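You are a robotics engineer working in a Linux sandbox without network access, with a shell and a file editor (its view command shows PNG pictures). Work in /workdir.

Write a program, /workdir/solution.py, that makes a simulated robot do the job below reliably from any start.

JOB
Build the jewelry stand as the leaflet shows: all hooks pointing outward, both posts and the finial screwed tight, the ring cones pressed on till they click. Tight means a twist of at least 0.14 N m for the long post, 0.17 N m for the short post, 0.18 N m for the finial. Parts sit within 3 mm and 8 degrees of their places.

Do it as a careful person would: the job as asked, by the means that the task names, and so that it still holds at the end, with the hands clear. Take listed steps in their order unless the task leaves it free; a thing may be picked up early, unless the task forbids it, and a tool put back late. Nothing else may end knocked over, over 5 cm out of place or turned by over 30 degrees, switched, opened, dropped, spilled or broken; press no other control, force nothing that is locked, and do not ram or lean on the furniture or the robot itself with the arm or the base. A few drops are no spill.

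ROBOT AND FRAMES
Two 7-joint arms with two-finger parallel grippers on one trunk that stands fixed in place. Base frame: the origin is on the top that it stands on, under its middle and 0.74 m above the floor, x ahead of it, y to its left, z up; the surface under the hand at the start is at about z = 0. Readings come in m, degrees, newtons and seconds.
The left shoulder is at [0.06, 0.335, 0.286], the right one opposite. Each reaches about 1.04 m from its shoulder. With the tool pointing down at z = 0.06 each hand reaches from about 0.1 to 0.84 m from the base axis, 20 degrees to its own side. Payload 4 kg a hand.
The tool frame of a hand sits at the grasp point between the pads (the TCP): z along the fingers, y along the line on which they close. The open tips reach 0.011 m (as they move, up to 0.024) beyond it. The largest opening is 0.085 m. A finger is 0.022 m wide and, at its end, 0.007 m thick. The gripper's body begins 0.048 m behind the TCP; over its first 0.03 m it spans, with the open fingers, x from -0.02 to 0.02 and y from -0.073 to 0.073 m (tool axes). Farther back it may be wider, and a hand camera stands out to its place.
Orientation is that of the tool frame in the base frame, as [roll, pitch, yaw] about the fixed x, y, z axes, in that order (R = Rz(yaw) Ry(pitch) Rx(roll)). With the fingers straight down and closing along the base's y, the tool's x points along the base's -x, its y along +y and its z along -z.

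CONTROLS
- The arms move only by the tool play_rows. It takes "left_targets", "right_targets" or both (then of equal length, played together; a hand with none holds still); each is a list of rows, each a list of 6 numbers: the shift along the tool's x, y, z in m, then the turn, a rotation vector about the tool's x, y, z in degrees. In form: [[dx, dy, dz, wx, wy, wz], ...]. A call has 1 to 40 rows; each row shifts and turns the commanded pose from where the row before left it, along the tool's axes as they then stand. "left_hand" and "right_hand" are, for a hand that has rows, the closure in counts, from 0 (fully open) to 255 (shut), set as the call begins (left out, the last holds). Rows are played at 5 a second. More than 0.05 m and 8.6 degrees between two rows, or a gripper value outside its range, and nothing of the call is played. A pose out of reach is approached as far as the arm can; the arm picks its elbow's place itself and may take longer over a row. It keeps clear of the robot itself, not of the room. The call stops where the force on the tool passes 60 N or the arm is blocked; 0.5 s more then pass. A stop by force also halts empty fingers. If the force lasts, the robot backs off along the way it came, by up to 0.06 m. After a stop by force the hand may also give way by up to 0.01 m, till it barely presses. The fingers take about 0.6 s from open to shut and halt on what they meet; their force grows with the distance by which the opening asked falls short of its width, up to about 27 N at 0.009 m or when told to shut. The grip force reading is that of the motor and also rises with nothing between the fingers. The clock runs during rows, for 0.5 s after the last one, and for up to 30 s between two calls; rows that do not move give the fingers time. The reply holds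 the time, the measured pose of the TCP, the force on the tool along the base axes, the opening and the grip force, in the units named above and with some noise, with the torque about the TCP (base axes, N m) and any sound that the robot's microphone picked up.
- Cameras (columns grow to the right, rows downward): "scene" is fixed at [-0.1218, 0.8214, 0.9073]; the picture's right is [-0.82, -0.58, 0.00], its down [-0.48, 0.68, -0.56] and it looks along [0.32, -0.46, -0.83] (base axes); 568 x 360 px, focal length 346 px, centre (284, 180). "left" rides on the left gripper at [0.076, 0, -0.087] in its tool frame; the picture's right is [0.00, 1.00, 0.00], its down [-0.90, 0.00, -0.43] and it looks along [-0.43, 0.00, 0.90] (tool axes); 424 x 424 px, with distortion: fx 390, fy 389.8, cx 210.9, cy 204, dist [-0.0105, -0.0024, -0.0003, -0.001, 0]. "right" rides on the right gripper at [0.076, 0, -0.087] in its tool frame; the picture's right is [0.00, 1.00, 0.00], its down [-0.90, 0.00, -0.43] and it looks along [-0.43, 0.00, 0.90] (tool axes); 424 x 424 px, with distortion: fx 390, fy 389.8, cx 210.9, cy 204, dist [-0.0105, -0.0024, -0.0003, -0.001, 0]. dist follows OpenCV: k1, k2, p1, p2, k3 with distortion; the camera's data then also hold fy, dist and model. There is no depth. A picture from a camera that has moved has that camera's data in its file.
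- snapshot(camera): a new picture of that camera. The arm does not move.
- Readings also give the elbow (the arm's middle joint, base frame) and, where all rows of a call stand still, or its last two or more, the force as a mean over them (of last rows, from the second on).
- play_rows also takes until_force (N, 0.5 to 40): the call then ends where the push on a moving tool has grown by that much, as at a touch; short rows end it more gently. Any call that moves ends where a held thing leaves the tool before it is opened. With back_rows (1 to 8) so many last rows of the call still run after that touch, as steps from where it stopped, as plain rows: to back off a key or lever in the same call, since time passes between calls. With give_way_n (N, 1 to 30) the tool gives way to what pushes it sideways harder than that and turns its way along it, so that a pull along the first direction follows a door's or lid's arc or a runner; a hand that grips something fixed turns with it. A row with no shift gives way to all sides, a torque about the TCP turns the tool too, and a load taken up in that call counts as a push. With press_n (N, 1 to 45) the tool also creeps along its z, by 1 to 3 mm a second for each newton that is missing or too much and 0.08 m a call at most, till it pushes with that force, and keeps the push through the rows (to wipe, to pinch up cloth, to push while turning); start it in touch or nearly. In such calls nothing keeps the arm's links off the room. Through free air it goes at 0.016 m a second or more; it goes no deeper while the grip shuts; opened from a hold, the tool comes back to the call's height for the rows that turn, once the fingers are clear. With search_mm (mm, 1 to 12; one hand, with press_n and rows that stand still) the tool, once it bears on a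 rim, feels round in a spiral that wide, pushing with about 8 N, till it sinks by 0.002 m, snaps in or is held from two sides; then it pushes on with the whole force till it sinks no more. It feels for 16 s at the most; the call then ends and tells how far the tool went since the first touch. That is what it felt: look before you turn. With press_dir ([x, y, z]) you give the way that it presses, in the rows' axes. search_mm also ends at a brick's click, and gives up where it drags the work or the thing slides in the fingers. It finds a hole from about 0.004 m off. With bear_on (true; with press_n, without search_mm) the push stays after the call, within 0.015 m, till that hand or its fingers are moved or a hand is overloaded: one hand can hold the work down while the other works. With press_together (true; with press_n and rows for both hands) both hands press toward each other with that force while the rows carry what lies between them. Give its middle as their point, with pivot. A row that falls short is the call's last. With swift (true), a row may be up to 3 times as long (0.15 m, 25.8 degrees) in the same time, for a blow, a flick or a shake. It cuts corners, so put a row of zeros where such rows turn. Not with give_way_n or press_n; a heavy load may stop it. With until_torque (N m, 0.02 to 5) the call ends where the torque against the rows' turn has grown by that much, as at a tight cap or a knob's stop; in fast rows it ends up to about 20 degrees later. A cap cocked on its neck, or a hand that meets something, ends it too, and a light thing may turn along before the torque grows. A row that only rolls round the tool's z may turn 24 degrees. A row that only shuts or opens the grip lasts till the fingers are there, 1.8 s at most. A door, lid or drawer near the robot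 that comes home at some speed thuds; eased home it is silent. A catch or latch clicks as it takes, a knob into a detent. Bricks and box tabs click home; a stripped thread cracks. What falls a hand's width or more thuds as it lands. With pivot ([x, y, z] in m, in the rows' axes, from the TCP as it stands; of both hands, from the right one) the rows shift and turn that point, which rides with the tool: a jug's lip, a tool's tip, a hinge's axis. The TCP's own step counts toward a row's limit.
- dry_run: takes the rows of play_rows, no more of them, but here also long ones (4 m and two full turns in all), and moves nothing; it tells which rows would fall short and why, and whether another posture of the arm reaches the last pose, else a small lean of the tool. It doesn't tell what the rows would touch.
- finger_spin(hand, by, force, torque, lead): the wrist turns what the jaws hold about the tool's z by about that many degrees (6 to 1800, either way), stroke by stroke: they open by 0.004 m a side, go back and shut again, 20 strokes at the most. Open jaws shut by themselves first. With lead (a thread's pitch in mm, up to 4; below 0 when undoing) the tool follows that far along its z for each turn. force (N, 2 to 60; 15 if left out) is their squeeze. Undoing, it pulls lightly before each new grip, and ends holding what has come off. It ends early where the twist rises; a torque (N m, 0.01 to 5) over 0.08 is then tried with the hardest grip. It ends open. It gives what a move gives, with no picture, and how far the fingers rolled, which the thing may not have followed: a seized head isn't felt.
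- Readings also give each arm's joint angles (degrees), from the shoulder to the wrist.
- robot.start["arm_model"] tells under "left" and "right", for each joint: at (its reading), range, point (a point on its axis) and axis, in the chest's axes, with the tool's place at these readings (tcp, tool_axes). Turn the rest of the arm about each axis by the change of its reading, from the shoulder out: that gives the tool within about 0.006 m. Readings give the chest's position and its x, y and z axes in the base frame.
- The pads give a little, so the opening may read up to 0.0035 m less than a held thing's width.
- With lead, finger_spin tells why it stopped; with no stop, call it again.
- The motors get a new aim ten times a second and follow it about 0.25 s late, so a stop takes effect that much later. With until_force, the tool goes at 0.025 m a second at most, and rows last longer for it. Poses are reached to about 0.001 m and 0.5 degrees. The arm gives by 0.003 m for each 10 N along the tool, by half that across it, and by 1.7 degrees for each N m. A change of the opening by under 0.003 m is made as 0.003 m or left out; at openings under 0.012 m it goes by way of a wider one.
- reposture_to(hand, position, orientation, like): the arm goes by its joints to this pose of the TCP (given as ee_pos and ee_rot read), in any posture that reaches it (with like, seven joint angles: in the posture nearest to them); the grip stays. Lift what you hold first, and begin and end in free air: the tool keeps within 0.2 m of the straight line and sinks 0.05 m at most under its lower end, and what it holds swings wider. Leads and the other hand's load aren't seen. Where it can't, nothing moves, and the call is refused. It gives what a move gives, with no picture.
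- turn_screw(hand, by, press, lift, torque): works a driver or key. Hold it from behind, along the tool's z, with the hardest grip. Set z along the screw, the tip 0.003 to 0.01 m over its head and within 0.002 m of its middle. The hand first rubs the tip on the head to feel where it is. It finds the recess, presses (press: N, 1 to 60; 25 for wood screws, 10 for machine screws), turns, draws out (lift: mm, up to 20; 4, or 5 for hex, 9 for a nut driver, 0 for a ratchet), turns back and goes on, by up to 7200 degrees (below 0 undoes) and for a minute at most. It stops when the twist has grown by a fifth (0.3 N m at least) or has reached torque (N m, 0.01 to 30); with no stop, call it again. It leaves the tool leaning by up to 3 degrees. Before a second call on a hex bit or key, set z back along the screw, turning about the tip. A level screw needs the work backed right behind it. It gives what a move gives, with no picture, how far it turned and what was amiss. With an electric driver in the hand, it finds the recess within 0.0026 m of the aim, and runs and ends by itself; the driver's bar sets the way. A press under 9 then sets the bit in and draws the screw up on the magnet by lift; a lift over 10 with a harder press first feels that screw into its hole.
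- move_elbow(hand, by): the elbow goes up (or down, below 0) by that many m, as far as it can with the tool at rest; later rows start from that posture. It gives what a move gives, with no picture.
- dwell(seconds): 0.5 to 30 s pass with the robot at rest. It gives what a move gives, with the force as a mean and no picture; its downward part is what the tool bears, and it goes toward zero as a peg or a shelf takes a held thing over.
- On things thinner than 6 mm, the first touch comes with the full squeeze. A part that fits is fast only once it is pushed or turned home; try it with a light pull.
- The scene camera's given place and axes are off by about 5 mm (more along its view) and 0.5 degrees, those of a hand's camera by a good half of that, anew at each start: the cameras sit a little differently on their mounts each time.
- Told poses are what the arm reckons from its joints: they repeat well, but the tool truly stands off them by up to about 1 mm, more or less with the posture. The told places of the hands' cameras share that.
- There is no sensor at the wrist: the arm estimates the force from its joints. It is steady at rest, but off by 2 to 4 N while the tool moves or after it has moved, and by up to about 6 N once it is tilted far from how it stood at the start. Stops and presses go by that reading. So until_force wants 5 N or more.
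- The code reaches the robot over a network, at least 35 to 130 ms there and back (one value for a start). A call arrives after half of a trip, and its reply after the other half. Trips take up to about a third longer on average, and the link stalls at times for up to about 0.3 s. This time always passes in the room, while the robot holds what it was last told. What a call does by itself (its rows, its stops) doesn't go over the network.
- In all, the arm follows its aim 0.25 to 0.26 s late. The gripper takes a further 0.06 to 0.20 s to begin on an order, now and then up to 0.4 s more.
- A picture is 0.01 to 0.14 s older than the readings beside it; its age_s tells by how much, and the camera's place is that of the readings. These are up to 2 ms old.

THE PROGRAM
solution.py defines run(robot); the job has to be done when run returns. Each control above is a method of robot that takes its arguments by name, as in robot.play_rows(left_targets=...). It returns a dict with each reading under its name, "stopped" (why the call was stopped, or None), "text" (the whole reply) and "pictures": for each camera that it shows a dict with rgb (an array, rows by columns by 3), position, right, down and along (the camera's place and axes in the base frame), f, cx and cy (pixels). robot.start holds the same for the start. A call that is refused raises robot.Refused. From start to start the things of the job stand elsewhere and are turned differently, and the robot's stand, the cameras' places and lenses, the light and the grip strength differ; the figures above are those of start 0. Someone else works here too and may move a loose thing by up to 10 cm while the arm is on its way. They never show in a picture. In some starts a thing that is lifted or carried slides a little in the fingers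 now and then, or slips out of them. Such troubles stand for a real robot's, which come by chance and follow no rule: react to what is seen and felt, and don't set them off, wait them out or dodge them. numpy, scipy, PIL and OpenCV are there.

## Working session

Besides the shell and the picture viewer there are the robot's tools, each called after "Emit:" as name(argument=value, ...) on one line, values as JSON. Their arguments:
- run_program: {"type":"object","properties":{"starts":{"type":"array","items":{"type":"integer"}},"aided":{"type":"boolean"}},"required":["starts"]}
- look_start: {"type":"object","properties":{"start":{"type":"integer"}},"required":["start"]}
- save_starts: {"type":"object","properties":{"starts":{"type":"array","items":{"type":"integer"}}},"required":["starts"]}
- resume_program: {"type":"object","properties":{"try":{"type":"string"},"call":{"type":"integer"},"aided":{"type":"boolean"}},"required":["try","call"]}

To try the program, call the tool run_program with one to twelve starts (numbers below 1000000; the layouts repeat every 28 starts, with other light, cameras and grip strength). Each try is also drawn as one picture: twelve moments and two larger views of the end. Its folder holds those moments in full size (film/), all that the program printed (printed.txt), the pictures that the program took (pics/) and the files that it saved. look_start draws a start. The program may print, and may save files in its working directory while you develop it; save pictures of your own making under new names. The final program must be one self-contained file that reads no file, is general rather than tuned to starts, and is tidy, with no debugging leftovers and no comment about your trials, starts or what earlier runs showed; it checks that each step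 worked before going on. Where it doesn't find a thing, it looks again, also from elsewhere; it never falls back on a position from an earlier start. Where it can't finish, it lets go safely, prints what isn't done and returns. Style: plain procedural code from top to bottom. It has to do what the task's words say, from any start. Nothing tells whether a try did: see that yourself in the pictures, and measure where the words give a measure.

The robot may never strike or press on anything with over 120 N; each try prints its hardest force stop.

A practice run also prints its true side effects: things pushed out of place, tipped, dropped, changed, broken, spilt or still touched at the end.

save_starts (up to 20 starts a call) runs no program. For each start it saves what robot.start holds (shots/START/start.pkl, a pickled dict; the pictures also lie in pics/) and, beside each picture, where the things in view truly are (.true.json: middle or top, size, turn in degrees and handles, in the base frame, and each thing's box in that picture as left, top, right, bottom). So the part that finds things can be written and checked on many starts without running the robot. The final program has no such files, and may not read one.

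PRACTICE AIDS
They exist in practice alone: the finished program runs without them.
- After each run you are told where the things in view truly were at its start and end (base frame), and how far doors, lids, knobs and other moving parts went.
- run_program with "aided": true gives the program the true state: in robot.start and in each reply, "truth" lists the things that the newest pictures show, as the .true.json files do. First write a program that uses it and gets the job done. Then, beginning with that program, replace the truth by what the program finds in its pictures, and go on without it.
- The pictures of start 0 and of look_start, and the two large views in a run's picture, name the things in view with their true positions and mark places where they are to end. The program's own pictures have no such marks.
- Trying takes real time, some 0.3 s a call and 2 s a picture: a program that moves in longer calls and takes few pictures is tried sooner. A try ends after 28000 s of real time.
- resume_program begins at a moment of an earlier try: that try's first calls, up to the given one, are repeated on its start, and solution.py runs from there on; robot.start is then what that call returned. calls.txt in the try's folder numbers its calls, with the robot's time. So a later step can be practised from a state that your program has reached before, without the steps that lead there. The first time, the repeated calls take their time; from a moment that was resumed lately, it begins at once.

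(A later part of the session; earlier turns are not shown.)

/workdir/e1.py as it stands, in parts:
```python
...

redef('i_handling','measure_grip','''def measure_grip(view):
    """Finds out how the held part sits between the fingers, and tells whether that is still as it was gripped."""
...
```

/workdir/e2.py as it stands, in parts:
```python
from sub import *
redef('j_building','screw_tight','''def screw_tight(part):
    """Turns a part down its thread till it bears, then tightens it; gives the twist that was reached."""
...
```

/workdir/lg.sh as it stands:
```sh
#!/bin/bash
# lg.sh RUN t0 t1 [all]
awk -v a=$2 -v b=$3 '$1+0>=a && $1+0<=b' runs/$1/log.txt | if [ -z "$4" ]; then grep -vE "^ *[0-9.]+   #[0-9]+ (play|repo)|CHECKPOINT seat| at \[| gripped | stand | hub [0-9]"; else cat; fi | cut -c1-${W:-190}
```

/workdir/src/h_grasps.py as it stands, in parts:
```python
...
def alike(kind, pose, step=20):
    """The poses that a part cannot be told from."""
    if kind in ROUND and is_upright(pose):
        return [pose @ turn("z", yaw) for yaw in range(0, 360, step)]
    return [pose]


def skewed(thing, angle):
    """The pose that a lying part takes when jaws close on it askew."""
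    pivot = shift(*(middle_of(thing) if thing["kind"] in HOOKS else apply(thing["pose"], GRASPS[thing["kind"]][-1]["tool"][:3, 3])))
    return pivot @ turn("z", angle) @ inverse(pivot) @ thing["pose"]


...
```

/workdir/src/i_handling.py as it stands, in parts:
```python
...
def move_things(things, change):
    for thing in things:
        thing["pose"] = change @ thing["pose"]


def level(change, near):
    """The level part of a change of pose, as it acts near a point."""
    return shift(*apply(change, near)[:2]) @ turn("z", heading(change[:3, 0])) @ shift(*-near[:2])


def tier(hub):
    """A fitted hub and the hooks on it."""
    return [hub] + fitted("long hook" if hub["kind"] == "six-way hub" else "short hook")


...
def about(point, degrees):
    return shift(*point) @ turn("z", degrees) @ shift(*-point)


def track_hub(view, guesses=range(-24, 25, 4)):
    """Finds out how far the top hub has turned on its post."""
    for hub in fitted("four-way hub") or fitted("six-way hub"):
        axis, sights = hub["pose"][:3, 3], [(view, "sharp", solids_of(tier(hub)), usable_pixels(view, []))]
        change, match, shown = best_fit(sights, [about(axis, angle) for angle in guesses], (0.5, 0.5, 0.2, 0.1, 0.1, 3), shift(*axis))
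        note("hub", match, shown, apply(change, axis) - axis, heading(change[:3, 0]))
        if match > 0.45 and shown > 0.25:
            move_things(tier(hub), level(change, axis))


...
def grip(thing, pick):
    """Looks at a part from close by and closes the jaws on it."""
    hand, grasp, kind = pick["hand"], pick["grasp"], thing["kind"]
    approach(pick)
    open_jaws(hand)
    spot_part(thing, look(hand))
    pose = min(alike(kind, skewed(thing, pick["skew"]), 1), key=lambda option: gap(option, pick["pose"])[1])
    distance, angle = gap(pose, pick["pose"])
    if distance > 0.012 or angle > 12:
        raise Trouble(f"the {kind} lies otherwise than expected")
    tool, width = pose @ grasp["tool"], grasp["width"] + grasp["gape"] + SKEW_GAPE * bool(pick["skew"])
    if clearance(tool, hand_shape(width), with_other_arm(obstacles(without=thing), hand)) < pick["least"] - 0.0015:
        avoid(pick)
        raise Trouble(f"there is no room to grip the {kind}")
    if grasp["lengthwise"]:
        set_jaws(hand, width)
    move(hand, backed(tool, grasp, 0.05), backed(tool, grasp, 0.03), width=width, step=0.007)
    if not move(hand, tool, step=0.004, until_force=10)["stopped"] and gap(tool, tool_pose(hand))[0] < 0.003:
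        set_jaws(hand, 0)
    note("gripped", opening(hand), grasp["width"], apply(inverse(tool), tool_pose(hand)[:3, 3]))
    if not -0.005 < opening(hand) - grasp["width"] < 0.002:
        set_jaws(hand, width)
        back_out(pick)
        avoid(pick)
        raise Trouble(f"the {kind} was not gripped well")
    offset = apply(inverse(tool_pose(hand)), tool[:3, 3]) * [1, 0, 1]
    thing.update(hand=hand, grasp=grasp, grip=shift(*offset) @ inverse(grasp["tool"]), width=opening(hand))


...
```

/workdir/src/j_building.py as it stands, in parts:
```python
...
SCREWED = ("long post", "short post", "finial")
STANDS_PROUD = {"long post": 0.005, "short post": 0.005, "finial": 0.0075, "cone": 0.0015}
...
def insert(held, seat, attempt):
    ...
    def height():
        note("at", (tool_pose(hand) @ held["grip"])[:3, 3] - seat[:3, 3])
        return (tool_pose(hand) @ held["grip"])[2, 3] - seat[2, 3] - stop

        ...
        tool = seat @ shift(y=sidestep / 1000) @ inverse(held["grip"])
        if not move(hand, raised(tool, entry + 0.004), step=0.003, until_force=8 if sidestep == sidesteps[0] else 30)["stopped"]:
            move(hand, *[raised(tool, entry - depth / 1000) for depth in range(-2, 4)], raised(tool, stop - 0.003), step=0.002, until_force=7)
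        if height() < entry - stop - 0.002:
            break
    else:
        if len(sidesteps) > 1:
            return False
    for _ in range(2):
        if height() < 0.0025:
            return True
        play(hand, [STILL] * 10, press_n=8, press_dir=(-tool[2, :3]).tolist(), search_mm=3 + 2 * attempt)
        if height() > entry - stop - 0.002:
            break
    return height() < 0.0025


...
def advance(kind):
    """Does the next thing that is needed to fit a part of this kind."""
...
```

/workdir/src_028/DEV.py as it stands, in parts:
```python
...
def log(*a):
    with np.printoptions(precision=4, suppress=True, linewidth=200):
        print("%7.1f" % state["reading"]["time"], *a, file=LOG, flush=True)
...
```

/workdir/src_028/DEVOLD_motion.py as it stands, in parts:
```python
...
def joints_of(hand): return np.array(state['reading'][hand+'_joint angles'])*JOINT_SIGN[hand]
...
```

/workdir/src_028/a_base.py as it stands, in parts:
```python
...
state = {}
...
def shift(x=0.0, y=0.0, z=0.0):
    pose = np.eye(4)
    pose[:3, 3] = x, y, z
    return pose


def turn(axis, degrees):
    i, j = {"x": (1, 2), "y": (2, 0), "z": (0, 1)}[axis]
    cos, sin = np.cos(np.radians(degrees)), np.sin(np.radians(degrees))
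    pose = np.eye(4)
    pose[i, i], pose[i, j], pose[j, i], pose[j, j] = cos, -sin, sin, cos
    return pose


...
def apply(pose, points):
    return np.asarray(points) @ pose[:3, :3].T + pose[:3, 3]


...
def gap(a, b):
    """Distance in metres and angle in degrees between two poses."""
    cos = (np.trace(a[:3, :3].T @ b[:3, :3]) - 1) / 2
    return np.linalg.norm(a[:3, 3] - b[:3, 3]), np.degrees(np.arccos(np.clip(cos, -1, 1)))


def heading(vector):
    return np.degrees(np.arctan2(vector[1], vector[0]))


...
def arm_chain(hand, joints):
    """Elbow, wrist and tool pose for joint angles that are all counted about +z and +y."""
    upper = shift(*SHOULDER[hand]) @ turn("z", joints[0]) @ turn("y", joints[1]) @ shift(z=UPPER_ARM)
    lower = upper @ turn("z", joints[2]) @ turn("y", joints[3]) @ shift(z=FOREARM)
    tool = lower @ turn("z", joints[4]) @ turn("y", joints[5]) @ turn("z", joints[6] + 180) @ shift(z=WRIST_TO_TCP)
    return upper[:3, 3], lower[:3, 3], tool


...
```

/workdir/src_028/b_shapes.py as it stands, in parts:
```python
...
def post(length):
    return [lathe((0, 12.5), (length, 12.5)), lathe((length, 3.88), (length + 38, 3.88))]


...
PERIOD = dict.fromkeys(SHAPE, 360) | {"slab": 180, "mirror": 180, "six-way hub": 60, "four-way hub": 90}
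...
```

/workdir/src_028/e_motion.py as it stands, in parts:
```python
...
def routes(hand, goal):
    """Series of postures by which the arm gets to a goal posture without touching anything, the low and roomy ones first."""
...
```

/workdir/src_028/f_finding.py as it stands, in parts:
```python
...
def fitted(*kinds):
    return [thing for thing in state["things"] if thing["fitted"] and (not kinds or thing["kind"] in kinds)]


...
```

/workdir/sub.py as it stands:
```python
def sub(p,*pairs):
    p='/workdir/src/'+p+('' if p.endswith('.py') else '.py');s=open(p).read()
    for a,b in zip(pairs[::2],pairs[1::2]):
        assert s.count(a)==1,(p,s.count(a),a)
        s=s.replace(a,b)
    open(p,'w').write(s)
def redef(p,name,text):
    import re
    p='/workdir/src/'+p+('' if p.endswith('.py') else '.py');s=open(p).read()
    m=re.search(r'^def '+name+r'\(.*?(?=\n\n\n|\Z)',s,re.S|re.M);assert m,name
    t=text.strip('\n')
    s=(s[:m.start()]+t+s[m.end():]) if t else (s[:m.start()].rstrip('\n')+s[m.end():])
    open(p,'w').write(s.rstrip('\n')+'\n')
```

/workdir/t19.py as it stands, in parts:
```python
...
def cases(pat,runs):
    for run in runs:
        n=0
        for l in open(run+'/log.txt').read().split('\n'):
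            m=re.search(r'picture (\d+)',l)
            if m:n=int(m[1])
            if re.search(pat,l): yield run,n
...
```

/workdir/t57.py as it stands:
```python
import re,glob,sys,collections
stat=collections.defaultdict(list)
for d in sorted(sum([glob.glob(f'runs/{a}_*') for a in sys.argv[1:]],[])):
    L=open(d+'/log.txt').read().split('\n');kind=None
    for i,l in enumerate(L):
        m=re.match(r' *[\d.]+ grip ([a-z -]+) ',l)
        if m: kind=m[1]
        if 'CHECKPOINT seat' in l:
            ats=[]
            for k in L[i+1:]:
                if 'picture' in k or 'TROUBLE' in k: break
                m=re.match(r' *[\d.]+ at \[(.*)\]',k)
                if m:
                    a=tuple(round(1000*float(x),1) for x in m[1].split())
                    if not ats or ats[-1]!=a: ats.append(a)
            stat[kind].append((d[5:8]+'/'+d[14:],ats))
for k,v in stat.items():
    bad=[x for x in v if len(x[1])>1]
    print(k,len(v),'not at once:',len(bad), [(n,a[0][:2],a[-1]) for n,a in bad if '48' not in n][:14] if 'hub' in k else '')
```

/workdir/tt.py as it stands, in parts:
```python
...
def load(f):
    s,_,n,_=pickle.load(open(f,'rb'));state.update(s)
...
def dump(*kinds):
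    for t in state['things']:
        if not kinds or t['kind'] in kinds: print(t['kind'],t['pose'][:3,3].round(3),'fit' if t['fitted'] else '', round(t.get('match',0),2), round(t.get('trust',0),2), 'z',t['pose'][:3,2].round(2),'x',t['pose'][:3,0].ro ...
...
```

View /workdir/tmp/a.png

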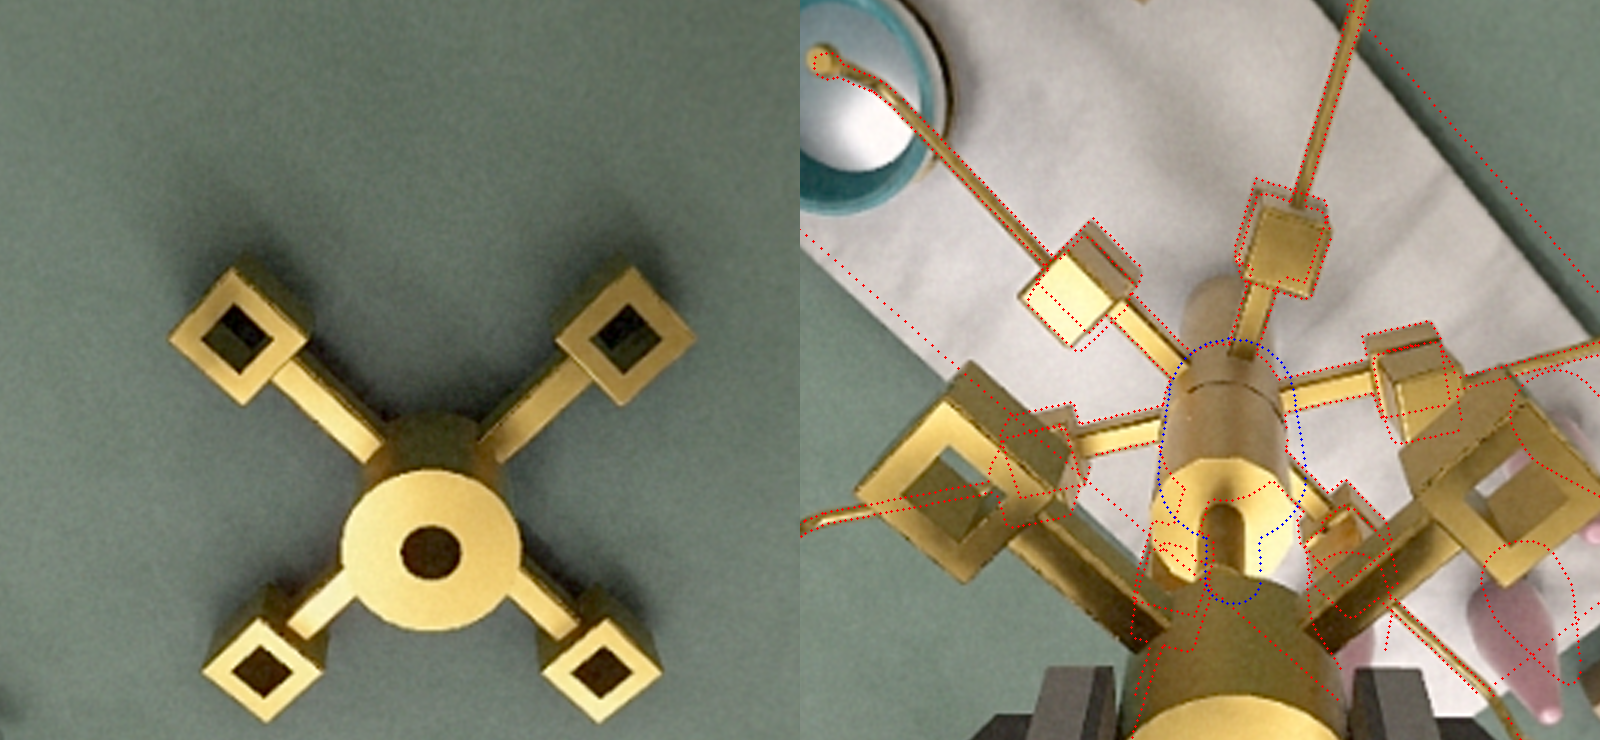

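```bash
cd /workdir && ./lg.sh 030_start48 1299 1345 all | grep -E " at | grip |search" | uniq | cut -c1-330; cat > t59.py <<'EOF'
exec(open('tt.py').read())
import re,collections
res=collections.defaultdict(list)
for d in sorted(sum([glob.glob(f'runs/{a}_*') for a in sys.argv[1:]],[])):
    L=open(d+'/log.txt').read().split('\n');kind=None
    for i,l in enumerate(L):
        m=re.match(r' *[\d.]+ grip ([a-z -]+) ',l)
        if m: kind=m[1]
        if 'CHECKPOINT seat' in l and kind in('short post','four-way hub','finial'):
            a=None
            for k in L[i+1:]:
                if 'picture' in k or 'TROUBLE' in k: break
                m=re.match(r' *[\d.]+ at \[(.*)\]',k)
                if m: a=np.array([float(x) for x in m[1].split()])
            if a is None or a[2]-STANDS_PROUD.get(kind,0)>0.0025: continue
            load(f'{d}/c{int(l.split()[-1]):04d}.pkl')
            hub=(fitted('four-way hub') or fitted('six-way hub'))[0]
            res[kind].append(np.r_[a[:2],(hub['pose']-state['slab']['pose'])[:2,3]]*1000)
for k,v in res.items():
    v=np.array(v);print(k,len(v),[ (w,np.percentile(np.linalg.norm(v[:,:2]-w*v[:,2:],axis=1),[50,80,100]).round(1).tolist()) for w in (0,.5,1)])
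EOF
python t59.py 024 026 027 030
```

```text
 1299.2 grip short post 0.9874 [-0.0001 -0.     -0.0005] 0.161
 1304.0 at [-0.0009 -0.0005  0.0153]
 1306.4   #576 play_r r {'press_n': 8, 'search_mm': 3} [0.3, -0.1484, 0.1655] F [1.2, -0.4, 2.3] w 0.0248  ['the right tool went since the first touch: [-0.0003, -0.0005, -0.0062]', 'stopped
 1306.4 at [-0.0009 -0.001   0.0091]
 1312.3   #577 play_r r {'press_n': 8, 'search_mm': 3} [0.3001, -0.1487, 0.1655] F [1.2, 1.1, 2.0] w 0.0248  ['the right tool went since the first touch: [0.0, -0.0003, 0.0]', 'stopped in ro
 1312.3 at [-0.0008 -0.001   0.0091]
 1314.1 grip short post 0.8354 [ 0.0006 -0.      0.0003] 0.6788
 1318.7 at [-0.      0.0007  0.0159]
 1323.4   #583 play_r r {'press_n': 8, 'search_mm': 5} [0.2975, -0.1506, 0.1656] F [-1.1, -1.0, 3.1] w 0.0248  ['the right tool went since the first touch: [-0.0027, -0.0026, -0.0069]', 'sto
 1323.4 at [-0.0025 -0.0023  0.0089]
 1329.9   #584 play_r r {'press_n': 8, 'search_mm': 5} [0.2974, -0.1505, 0.1656] F [-0.5, -0.8, 2.2] w 0.0248  ['the right tool went since the first touch: [-0.0002, 0.0001, 0.0]', 'stopped 
 1329.9 at [-0.0024 -0.0024  0.0089]
 1331.7 grip short post 0.9458 [0.0004 0.     0.0016] 1.4172
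 1336.8 at [0.0002 0.     0.0145]
short post 27 [(0, [1.1, 1.9, 7.3]), (0.5, [0.9, 1.3, 3.0]), (1, [0.9, 1.2, 1.8])]
four-way hub 26 [(0, [1.0, 1.3, 2.0]), (0.5, [0.8, 1.0, 1.7]), (1, [1.0, 1.4, 1.8])]
finial 30 [(0, [1.3, 2.0, 2.1]), (0.5, [0.9, 1.3, 2.0]), (1, [0.8, 1.3, 2.0])]
```

```bash
cd /workdir && cat >> t57.py <<'EOF'
for k in ('long post','short post','finial'): print(k,[tuple(x[2] for x in a) if len(a)>1 else a[0][2] for n,a in stat[k] if a])
EOF
python t57.py 024 026 027 030 | tail -3; ./lg.sh 030_start48 1240 1345 all | grep -E " at | grip |gripped|spot|PLAN|TROU" | uniq | cut -c1-200
```

```text
long post [5.0, (11.9, 4.8), (12.6, 5.5), 4.9, 5.4, 4.6, 5.1, 4.6, 5.6, 6.1, 5.6, 5.5, (12.1, 5.3), (12.6, 5.7), 4.5, 4.9, 5.5, (12.6, 5.7), (12.1, 5.1), (12.4, 5.5), 4.9, (12.3, 5.2), 5.3, (12.5, 5.5), 5.8, (12.3, 5.1), 5.9, 4.6]
short post [5.0, (11.9, 5.0), (12.8, 5.6), (10.1, 4.0), 4.7, 4.9, (10.8, 4.9), 5.3, (12.2, 5.2), 5.7, (12.4, 5.3), (12.6, 5.5), 5.6, 4.8, (12.3, 5.3), (11.8, 5.1), (12.4, 5.2), 4.8, 4.9, (12.4, 5.4), 5.3, (10.4, 4.3), 4.9, 4.8, 5.0, (15.3, 9.1, 9.1), (15.9, 8.9, 8.9), (14.5, 7.3), (11.6, 5.0)]
finial [(7.7, 7.3), (12.9, 8.5, 8.3), (13.1, 12.9), (12.4, 8.3, 8.4), (13.1, 8.3, 8.2), (12.6, 12.8), (12.6, 8.2, 8.2), (12.6, 7.8, 7.9), (12.4, 7.4), (12.3, 7.3), 7.5, (11.9, 7.1), (11.8, 6.9), (11.5, 7.0), 7.5, 8.2, 7.9, (12.0, 7.7), 8.1, (11.4, 7.5), (12.3, 7.8), (11.9, 7.9), (11.9, 7.5), (12.5, 7.8), 8.2, 8.0, (11.8, 7.4), (12.3, 7.2), 7.4, (12.2, 7.3), 8.1, 8.3]
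 1240.0 TROUBLE the short post is not where it was
 1244.8 PLAN short post [('r', [37], 0, 10, [0.43, -0.15]), ('r', [37], 0, 25, [0.42, 0.24]), ('l', [29], 0, 28, [0.42, 0.24]), ('l', [29], 0, 12, [0.3, -0.15])]
 1251.2 spot short post 0.952 0.8889 [ 0.4286 -0.1506  0.013 ]
 1257.4 gripped 0.0248 0.0248 [ 0.0005  0.0006 -0.    ]
 1268.4 grip short post 0.9474 [-0.0003 -0.     -0.0002] 0.5768
 1275.9 PLAN short post [('r', [28], 0, 22, [0.42, 0.24]), ('r', [28], 0, 30, [0.3, -0.15])]
 1286.9 spot short post 0.915 1.0 [ 0.4201  0.2391 -0.    ]
 1293.2 gripped 0.0248 0.0248 [ 0.0009 -0.0003 -0.0016]
 1299.2 grip short post 0.9874 [-0.0001 -0.     -0.0005] 0.161
 1304.0 at [-0.0009 -0.0005  0.0153]
 1306.4 at [-0.0009 -0.001   0.0091]
 1312.3 at [-0.0008 -0.001   0.0091]
 1314.1 grip short post 0.8354 [ 0.0006 -0.      0.0003] 0.6788
 1318.7 at [-0.      0.0007  0.0159]
 1323.4 at [-0.0025 -0.0023  0.0089]
 1329.9 at [-0.0024 -0.0024  0.0089]
 1331.7 grip short post 0.9458 [0.0004 0.     0.0016] 1.4172
 1336.8 at [0.0002 0.     0.0145]
```

```bash
cd /workdir && cat > e8.py <<'EOF'
from sub import *
sub('i_handling','''            move_things(tier(hub), level(change, axis))
''','''            move_things(tier(hub), about(axis, heading(change[:3, 0])))
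            move_things(fitted(), shift(*(apply(change, axis) - axis)[:2]))
''','''    """Finds out how far the top hub has turned on its post."""''','''    """Finds out how far the top hub has turned on its post, and where that stands."""''',
'''    pose = min(alike(kind, skewed(thing, pick["skew"]), 1), key=lambda option: gap(option, pick["pose"])[1])
''','''    poses = [pose @ turn("z", yaw) for pose in alike(kind, skewed(thing, pick["skew"]), 1) for yaw in range(0, 360, PERIOD[kind])]
    pose = min(poses, key=lambda option: gap(option, pick["pose"])[1])
''')
sub('j_building','''    for _ in range(2):
        if height() < 0.0025:
            return True
''','''    slid = np.clip(height() + stop - entry - 0.0005, 0, 0.005) * (kind in SCREWED)
    entry, stop = entry + slid, stop + slid
    for _ in range(2):
        if height() < 0.0025:
            return True
''')
EOF
python e8.py; ./lg.sh 030_start47 1750 1768 all | cut -c1-150 | uniq | head -20; cat > t60.py <<'EOF'
# replay the routing at each "no clear way"
exec(open('tt.py').read())
import re
class Stop(Exception): pass
def travel(hand,goal):
    t0=time.time();w=next(routes(hand,goal),None);CASES.append((hand,goal,pickle.dumps({k:v for k,v in state.items()})))
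    print('  ',hand,joints_of(hand).round(),goal.round(),arm_chain(hand,goal)[2][:3,3].round(2),'none' if w is None else len(w),round(time.time()-t0,1))
    raise Stop
def call(*a,**k): print('   call');raise Stop
CASES=[]
for d in sorted(sum([glob.glob(f'runs/{a}*') for a in sys.argv[1:]],[])):
    L=open(d+'/log.txt').read().split('\n');done=set()
    for i,l in enumerate(L):
        if 'no clear way' in l and 'CHECKPOINT' in L[i-1]+L[i-2] and '#' not in L[i-1] and 'REFUSED' not in L[i-1]:
            c=(L[i-1] if 'CHECKPOINT' in L[i-1] else L[i-2]).split('CHECKPOINT ')[1].rsplit(' ',1)
            if c[1] in done: continue
            done.add(c[1]);load(f'{d}/c{int(c[1]):04d}.pkl');state['failed']=[];print(d[5:],c,end='')
            try: advance(c[0])
            except Stop: pass
pickle.dump(CASES,open('tmp/cases.pkl','wb'))
EOF
python t60.py 030
```

```text
 1750.8   #713 repost l  [0.1813, 0.1475, 0.4314] F [-1.6, -1.7, -0.4] w 0.0851 1.0 
 1755.4   #714 repost l  [-0.1179, 0.2016, 0.4311] F [-2.5, -0.6, -2.5] w 0.0851 5.0 
 1757.9   #715 repost l  [0.0533, 0.1223, 0.2045] F [-2.3, 0.9, 1.1] w 0.0851 0.0 
 1759.9   #716 repost l  [0.0527, 0.1223, 0.0848] F [-0.2, 0.9, 0.2] w 0.0851 1.0 
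 1759.9   #717 picture 121 left
 1759.9 spot finial 0.9111 1.0 [0.0772 0.1171 0.0137]
 1762.2   #718 play_r l {'hand': 146} [0.0537, 0.1231, 0.0548] F [-1.0, 1.0, 0.3] w 0.0369  
 1764.4   #719 play_r l {'uforce': 10} [0.0526, 0.1223, 0.0248] F [-1.0, 1.4, -0.4] w 0.0369  
 1765.5   #720 play_r l {'hand': 255} [0.0526, 0.1222, 0.0249] F [-1.0, 1.0, -0.3] w 0.0268  
 1765.5 gripped 0.0268 0.0266 [ 0.0004 -0.0007 -0.0004]
 1767.3   #721 play_r l  [0.0534, 0.1229, 0.085] F [-0.2, 0.2, -0.6] w 0.0268  
 1767.3 CHECKPOINT finial 721
 1767.3 TROUBLE the left arm finds no clear way
 1767.3 CHECKPOINT finial 721
 1767.3 TROUBLE the left arm finds no clear way
 1767.3 CHECKPOINT finial 721
 1767.3 TROUBLE the left arm finds no clear way
 1767.3 CHECKPOINT finial 721
 1767.3 TROUBLE the left arm finds no clear way
 1767.3 CHECKPOINT finial 721
030_start23 ['short hook', '558']   left [-51.   6.  -3. 110.   0.  63.  -6.] [ 48.  44.   0. 137. 149. -51.   1.] [0.21 0.3  0.08] none 0.9
030_start26 ['long hook', '377']   left [-77.  78.  -4.  30. -41.  32.  59.] [-91.  36.   0.  91.  48.  55.  72.] [ 0.24 -0.21  0.19] none 0.3
030_start26 ['short hook', '725']   right [64. 16.  3. 96. -1. 68. 88.] [59. 65.  0. 49. 20. 98. 30.] [0.23 0.16 0.09] none 0.6
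030_start27 ['short hook', '554']   left [ -30.   43.   -1.  114. -110.  -49.   32.] [-41.  50.   0.  56. -31. 108. -44.] [ 0.31 -0.09  0.26] none 0.4
030_start46 ['long hook', '367']   left [-74.  72.  -2.  44. -58.  31.  78.] [-85.  40.   0.  83.  44.  62.  71.] [ 0.29 -0.2   0.19] none 0.4
030_start46 ['long hook', '463']   right [ -73.   49.   -2.  134. -156.  -56.   -3.] [38. 63.  0. 52. 19. 91. 34.] [0.42 0.07 0.08] none 0.5
030_start47 ['finial', '721']   left [-142.   38.   -2.  140.   48.   48.    1.] [-56.  42.   0. 116.   8. -24.  -4.] [ 0.39 -0.19  0.09] none 0.3
030_start48 ['four-way hub', '680']   right [ 32.   4.   4. 114.   0.  63. -14.] [ -23.   28.    0.  130. -109.  -29.   44.] [ 0.45 -0.35  0.09] none 0.7
030_start53 ['cone', '93']   right [ 64.  31.  -1. 105.   1.  44.  34.] [ -50.   51.    0.  109. -168.  -75.    5.] [ 0.23 -0.43  0.08] none 0.5
030_start53 ['cone', '160']   right [ -58.   50.   -1.  113. -162.  -72.    5.] [-25.  61.   0.  66.   3.  98.   4.] [ 0.43 -0.49  0.08] none 0.3
030_start53 ['short hook', '690']   right [ 95.  48.   3. 100. 102. -44. -47.] [102.  54.   0. 103.  88. -54. -27.] [0.19 0.25 0.08] none 0.2
```

```bash
cd /workdir && ls && wc -l src/*.py && cat build.sh b.sh sub.py && cat src/e_motion.py
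```

```text
__pycache__
b.sh
base0.py
build.sh
devvis.py
dv.py
e1.py
e2.py
e3.py
e4.py
e5.py
e6.py
e7.py
e8.py
lg.sh
mont.py
pics
pv.py
runs
shots
sm.sh
solution.py
src
src_025
src_026
src_028
start0
sub.py
t1.py
t10.py
t11.py
t12.py
t13.py
t14.py
t15.py
t16.py
t17.py
t18.py
t19.py
t2.py
t20.py
t21.py
t22.py
t23.py
t24.py
t25.py
t26.py
t27.py
t28.py
t29.py
t3.py
t30.py
t31.py
t4.py
t40.py
t41.py
t42.py
t43.py
t44.py
t45.py
t4b.py
t5.py
t50.py
t51.py
t52.py
t53.py
t54.py
t55.py
t56.py
t57.py
t58.py
t59.py
t6.py
t60.py
t7.py
t8.py
t9.py
tmp
tr.py
truth.py
tt.py
    52 src/DEV.py
    62 src/DEVOLD_motion.py
    26 src/T_a.py
    20 src/T_b.py
    17 src/T_survey.py
    98 src/a_base.py
   129 src/b_shapes.py
   212 src/c_pictures.py
   133 src/d_room.py
   193 src/e_motion.py
   177 src/f_finding.py
   170 src/g_survey.py
   260 src/h_grasps.py
   245 src/i_handling.py
   397 src/j_building.py
    48 src/k_run.py
  2239 total
#!/bin/bash
# build.sh [extra files...] -> solution.py
cd /workdir && cat src/[a-z]_*.py "$@" > solution.py && python -m py_compile solution.py && wc -l solution.py
#!/bin/bash
# b.sh test-file 'python lines appended'
cd /workdir; ./build.sh src/DEV.py src/T_$1.py; shift; for l in "$@"; do echo "$l" >> solution.py; done
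def sub(p,*pairs):
    p='/workdir/src/'+p+('' if p.endswith('.py') else '.py');s=open(p).read()
    for a,b in zip(pairs[::2],pairs[1::2]):
        assert s.count(a)==1,(p,s.count(a),a)
        s=s.replace(a,b)
    open(p,'w').write(s)
def redef(p,name,text):
    import re
    p='/workdir/src/'+p+('' if p.endswith('.py') else '.py');s=open(p).read()
    m=re.search(r'^def '+name+r'\(.*?(?=\n\n\n|\Z)',s,re.S|re.M);assert m,name
    t=text.strip('\n')
    s=(s[:m.start()]+t+s[m.end():]) if t else (s[:m.start()].rstrip('\n')+s[m.end():])
    open(p,'w').write(s.rstrip('\n')+'\n')


# ---------------------------------------------------------------- moving

class Trouble(Exception):
    """A step did not go as planned."""


class Blocked(Trouble):
    """The arm cannot get to a place this way."""


def tool_pose(hand):
    reading = state["reading"]
    return make_pose(reading[hand + "_ee_pos"], Rotation.from_euler("xyz", reading[hand + "_ee_rot"], degrees=True).as_matrix())


def joints_of(hand):
    return np.array(state["reading"][hand + "_joint angles"]) * JOINT_SIGN[hand]


def opening(hand):
    return state["reading"][hand + "_gripper_width"]


def call(control, **arguments):
    """Runs one of the robot's controls, and notes sounds and the loss of a held part."""
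    try:
        reply = state["reading"] = getattr(state["robot"], control)(**arguments)
    except state["robot"].Refused as refusal:
        raise Blocked(f"{control} was refused: {refusal}") from refusal
    state["heard"] += str(reply.get("heard", ""))
    held = state["held"]
    if held and opening(held["hand"]) < 0.002:
        state["held"], held["pose"] = None, tool_pose(held["hand"]) @ held["grip"]
        forget(held)
        open_jaws(held["hand"])
        raise Trouble(f"the {held['kind']} slipped out of the fingers")
    if held and "left the" in str(reply["stopped"]):
        call("dwell", seconds=0.5)
        held.update(width=opening(held["hand"]), grasp=held["grasp"] | {"fits": False})
        raise Trouble(f"the {held['kind']} slipped and hangs in the fingers")
    return reply


def play(hand, rows, width=None, **options):
    if width is not None:
        options[hand + "_hand"] = int(np.clip(round(255 * (1 - width / OPEN)), 0, 255))
    return call("play_rows", **{hand + "_targets": rows}, **options)


def set_jaws(hand, width):
    play(hand, [STILL], width)


def open_jaws(hand):
    if opening(hand) < OPEN - 0.002:
        set_jaws(hand, OPEN)


def move(hand, *poses, step=0.04, **options):
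    """Moves the tool in straight lines through some poses."""
    start, rows = tool_pose(hand), []
    for goal in poses:
        distance, angle = gap(start, goal)
        count = int(np.ceil(max(distance / step, angle / 7, 1)))
        spin = Rotation.from_matrix(start[:3, :3].T @ goal[:3, :3]).as_rotvec() / count
        for i in range(count):
            axes = start[:3, :3] @ Rotation.from_rotvec(i * spin).as_matrix()
            rows.append([float(value) for value in (*(axes.T @ (goal[:3, 3] - start[:3, 3]) / count), *np.degrees(spin))])
        start = goal
    for first in range(0, len(rows), 40):
        if play(hand, rows[first:first + 40], **options)["stopped"]:
            break
    return state["reading"]


def raised(pose, height):
    return shift(z=height) @ pose


def carried_shape(hand):
    held = state["held"]
    return hand_shape(opening(hand), placed(SHAPE[held["kind"]], held["grip"]) if held and held["hand"] == hand else ())


def effort(hand, joints):
    """How much it takes to get to a posture, in degrees of the joint that has farthest to go."""
    return np.abs(joints - joints_of(hand)).max() + 80 * (OTHER[hand] not in state["parked"])


def routes(hand, goal):
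    """Series of postures by which the arm gets to a goal posture without touching anything, the low and roomy ones first."""
    start, shape, points = joints_of(hand), carried_shape(hand), with_other_arm(obstacles(), hand, joints_of(OTHER[hand]))
    at_ends = [(end, posture_clearance(hand, end, shape, points)) for end in (start, goal)]
    ends = np.array([arm_chain(hand, joints)[2][:3, 3] for joints in (start, goal)])

    def higher(joints, height, position=None):
        tool = arm_chain(hand, joints)[2]
        options = postures(hand, raised(tool if position is None else make_pose(position, tool[:3, :3]), height), room=2)
        return min(options, key=lambda option: np.abs(option - joints).max(), default=joints)

    def folded(joints, lean, bend):
        return np.array([joints[0], lean, 0, bend, 0, 170 - lean - bend, joints[6]])

    def is_clear(joints, needed):
        needed = min(needed, *[room - 0.003 + 0.001 * np.abs(joints - end).max() for end, room in at_ends])
        over_table = not state["held"] or inside(arm_chain(hand, joints)[2][None, :3, 3], state["edges"])[0] > min(0.05, inside(ends, state["edges"]).min() - 0.01)
        return over_table and freedom(joints) > min(13, freedom(start) - 2) and posture_clearance(hand, joints, shape, points) >= needed

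    def along_line(height, stops, bow):
        parts = np.arange(1, stops + 1) / (stops + 1)
        aside = bow * np.cross(ends[1] - ends[0], [0, 0, 1])
        return [higher(start + part * (goal - start), height, ends[0] + part * (ends[1] - ends[0]) + np.sin(np.pi * part) * aside) for part in parts]

    low = [[]] + [along_line(height, stops, bow) for height in (0.015, 0.05) for stops in (1, 3) for bow in (0, 0.25, -0.25)]
    ways = [[higher((start + goal) / 2, height)] for height in (0.04, 0.12)] + [along_line(0.12, stops, 0) for stops in (1, 3)]
    for height in (0.08, 0.16, 0.26):
        first, last = higher(start, height), higher(goal, height)
        ways += [[first], [last], [first, last], [first, higher((first + last) / 2, height, ends.mean(0)), last]]
    for lean, bend in ((20, 85), (0, 85), (-20, 100)):
        middle = [folded(start, lean, bend), folded(goal, lean, bend)]
        ways += [middle[:1], middle[1:], middle, [higher(start, 0.12), *middle, higher(goal, 0.12)]]
    for needed, group in ((0.02, low), (0.012, low), (0.02, ways), (0.008, ways)):
        for way in group:
            stops = [start, *way, goal]
            legs = [np.linspace(a, b, int(np.abs(b - a).max() / 3) + 3) for a, b in zip(stops, stops[1:])]
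            samples = np.vstack([leg[1:] for leg in legs])
            if all(is_clear(joints, needed) for offset in range(4) for joints in samples[offset::4]):
                yield [joints for leg in legs if np.ptp(leg, axis=0).max() > 0.1 for joints in straight_pieces(hand, leg)]


def straight_pieces(hand, leg):
    """Splits a series of postures where the tool would swing wide or dip; gives the end of each piece."""
    path = np.array([arm_chain(hand, joints)[2][:3, 3] for joints in leg])
    swing = np.linalg.norm(path - np.linspace(path[0], path[-1], len(path)), axis=1).max()
    if len(leg) < 4 or (swing < 0.16 and path[:, 2].min() > path[[0, -1], 2].min() - 0.03):
        return [leg[-1]]
    return straight_pieces(hand, leg[:len(leg) // 2 + 1]) + straight_pieces(hand, leg[len(leg) // 2:])


def go_to_posture(hand, joints, splits=3):
    """Moves the arm by its joints; a move that the robot refuses as a whole is made in halves."""
    tool = arm_chain(hand, joints)[2]
    try:
        call("reposture_to", hand=hand, position=tool[:3, 3].tolist(), like=(joints * JOINT_SIGN[hand]).tolist(),
             orientation=Rotation.from_matrix(tool[:3, :3]).as_euler("xyz", degrees=True).tolist())
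    except Blocked:
        if not splits:
            raise
        go_to_posture(hand, (joints_of(hand) + joints) / 2, splits - 1)
        go_to_posture(hand, joints, splits - 1)
    distance, angle = gap(tool, tool_pose(hand))
    if distance > 0.01 or angle > 3:
        raise Blocked(f"the {hand} arm did not arrive: {state['reading']['stopped']}")


def travel(hand, goal):
    """Takes the arm to a posture; where a way fails, it tries another."""
    for attempt in range(3):
        way = next(islice(routes(hand, goal), 2 * attempt, None), None)
        if way is None:
            break
        try:
            for joints in way:
                go_to_posture(hand, joints)
            return
        except Blocked as trouble:
            note("travel", trouble)
    raise Blocked(f"the {hand} arm finds no clear way")


def park(hand):
    """Raises an arm out of the other one's way."""
    if hand in state["parked"]:
        return
    side, shape, points = np.sign(SHOULDER[hand][1]), hand_shape(OPEN), obstacles()
    options = [np.array([side * swing, 0, 0, 70, 0, 100, np.clip(joints_of(hand)[6], -90, 90)]) for swing in (60, 40, 20, 0)]
    state["rest"][hand] = max(options, key=lambda joints: posture_clearance(hand, joints, shape, points))
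    travel(hand, state["rest"][hand])
    state["parked"].add(hand)


def use(hand):
    park(OTHER[hand])
    state["parked"].discard(hand)


def look(hand):
    view, held = make_view(hand, state["robot"].snapshot(camera=hand)["pictures"][hand], opening(hand)), state["held"]
    if held:
        held["pose"] = view["tool"] @ held["grip"]
    return view
```

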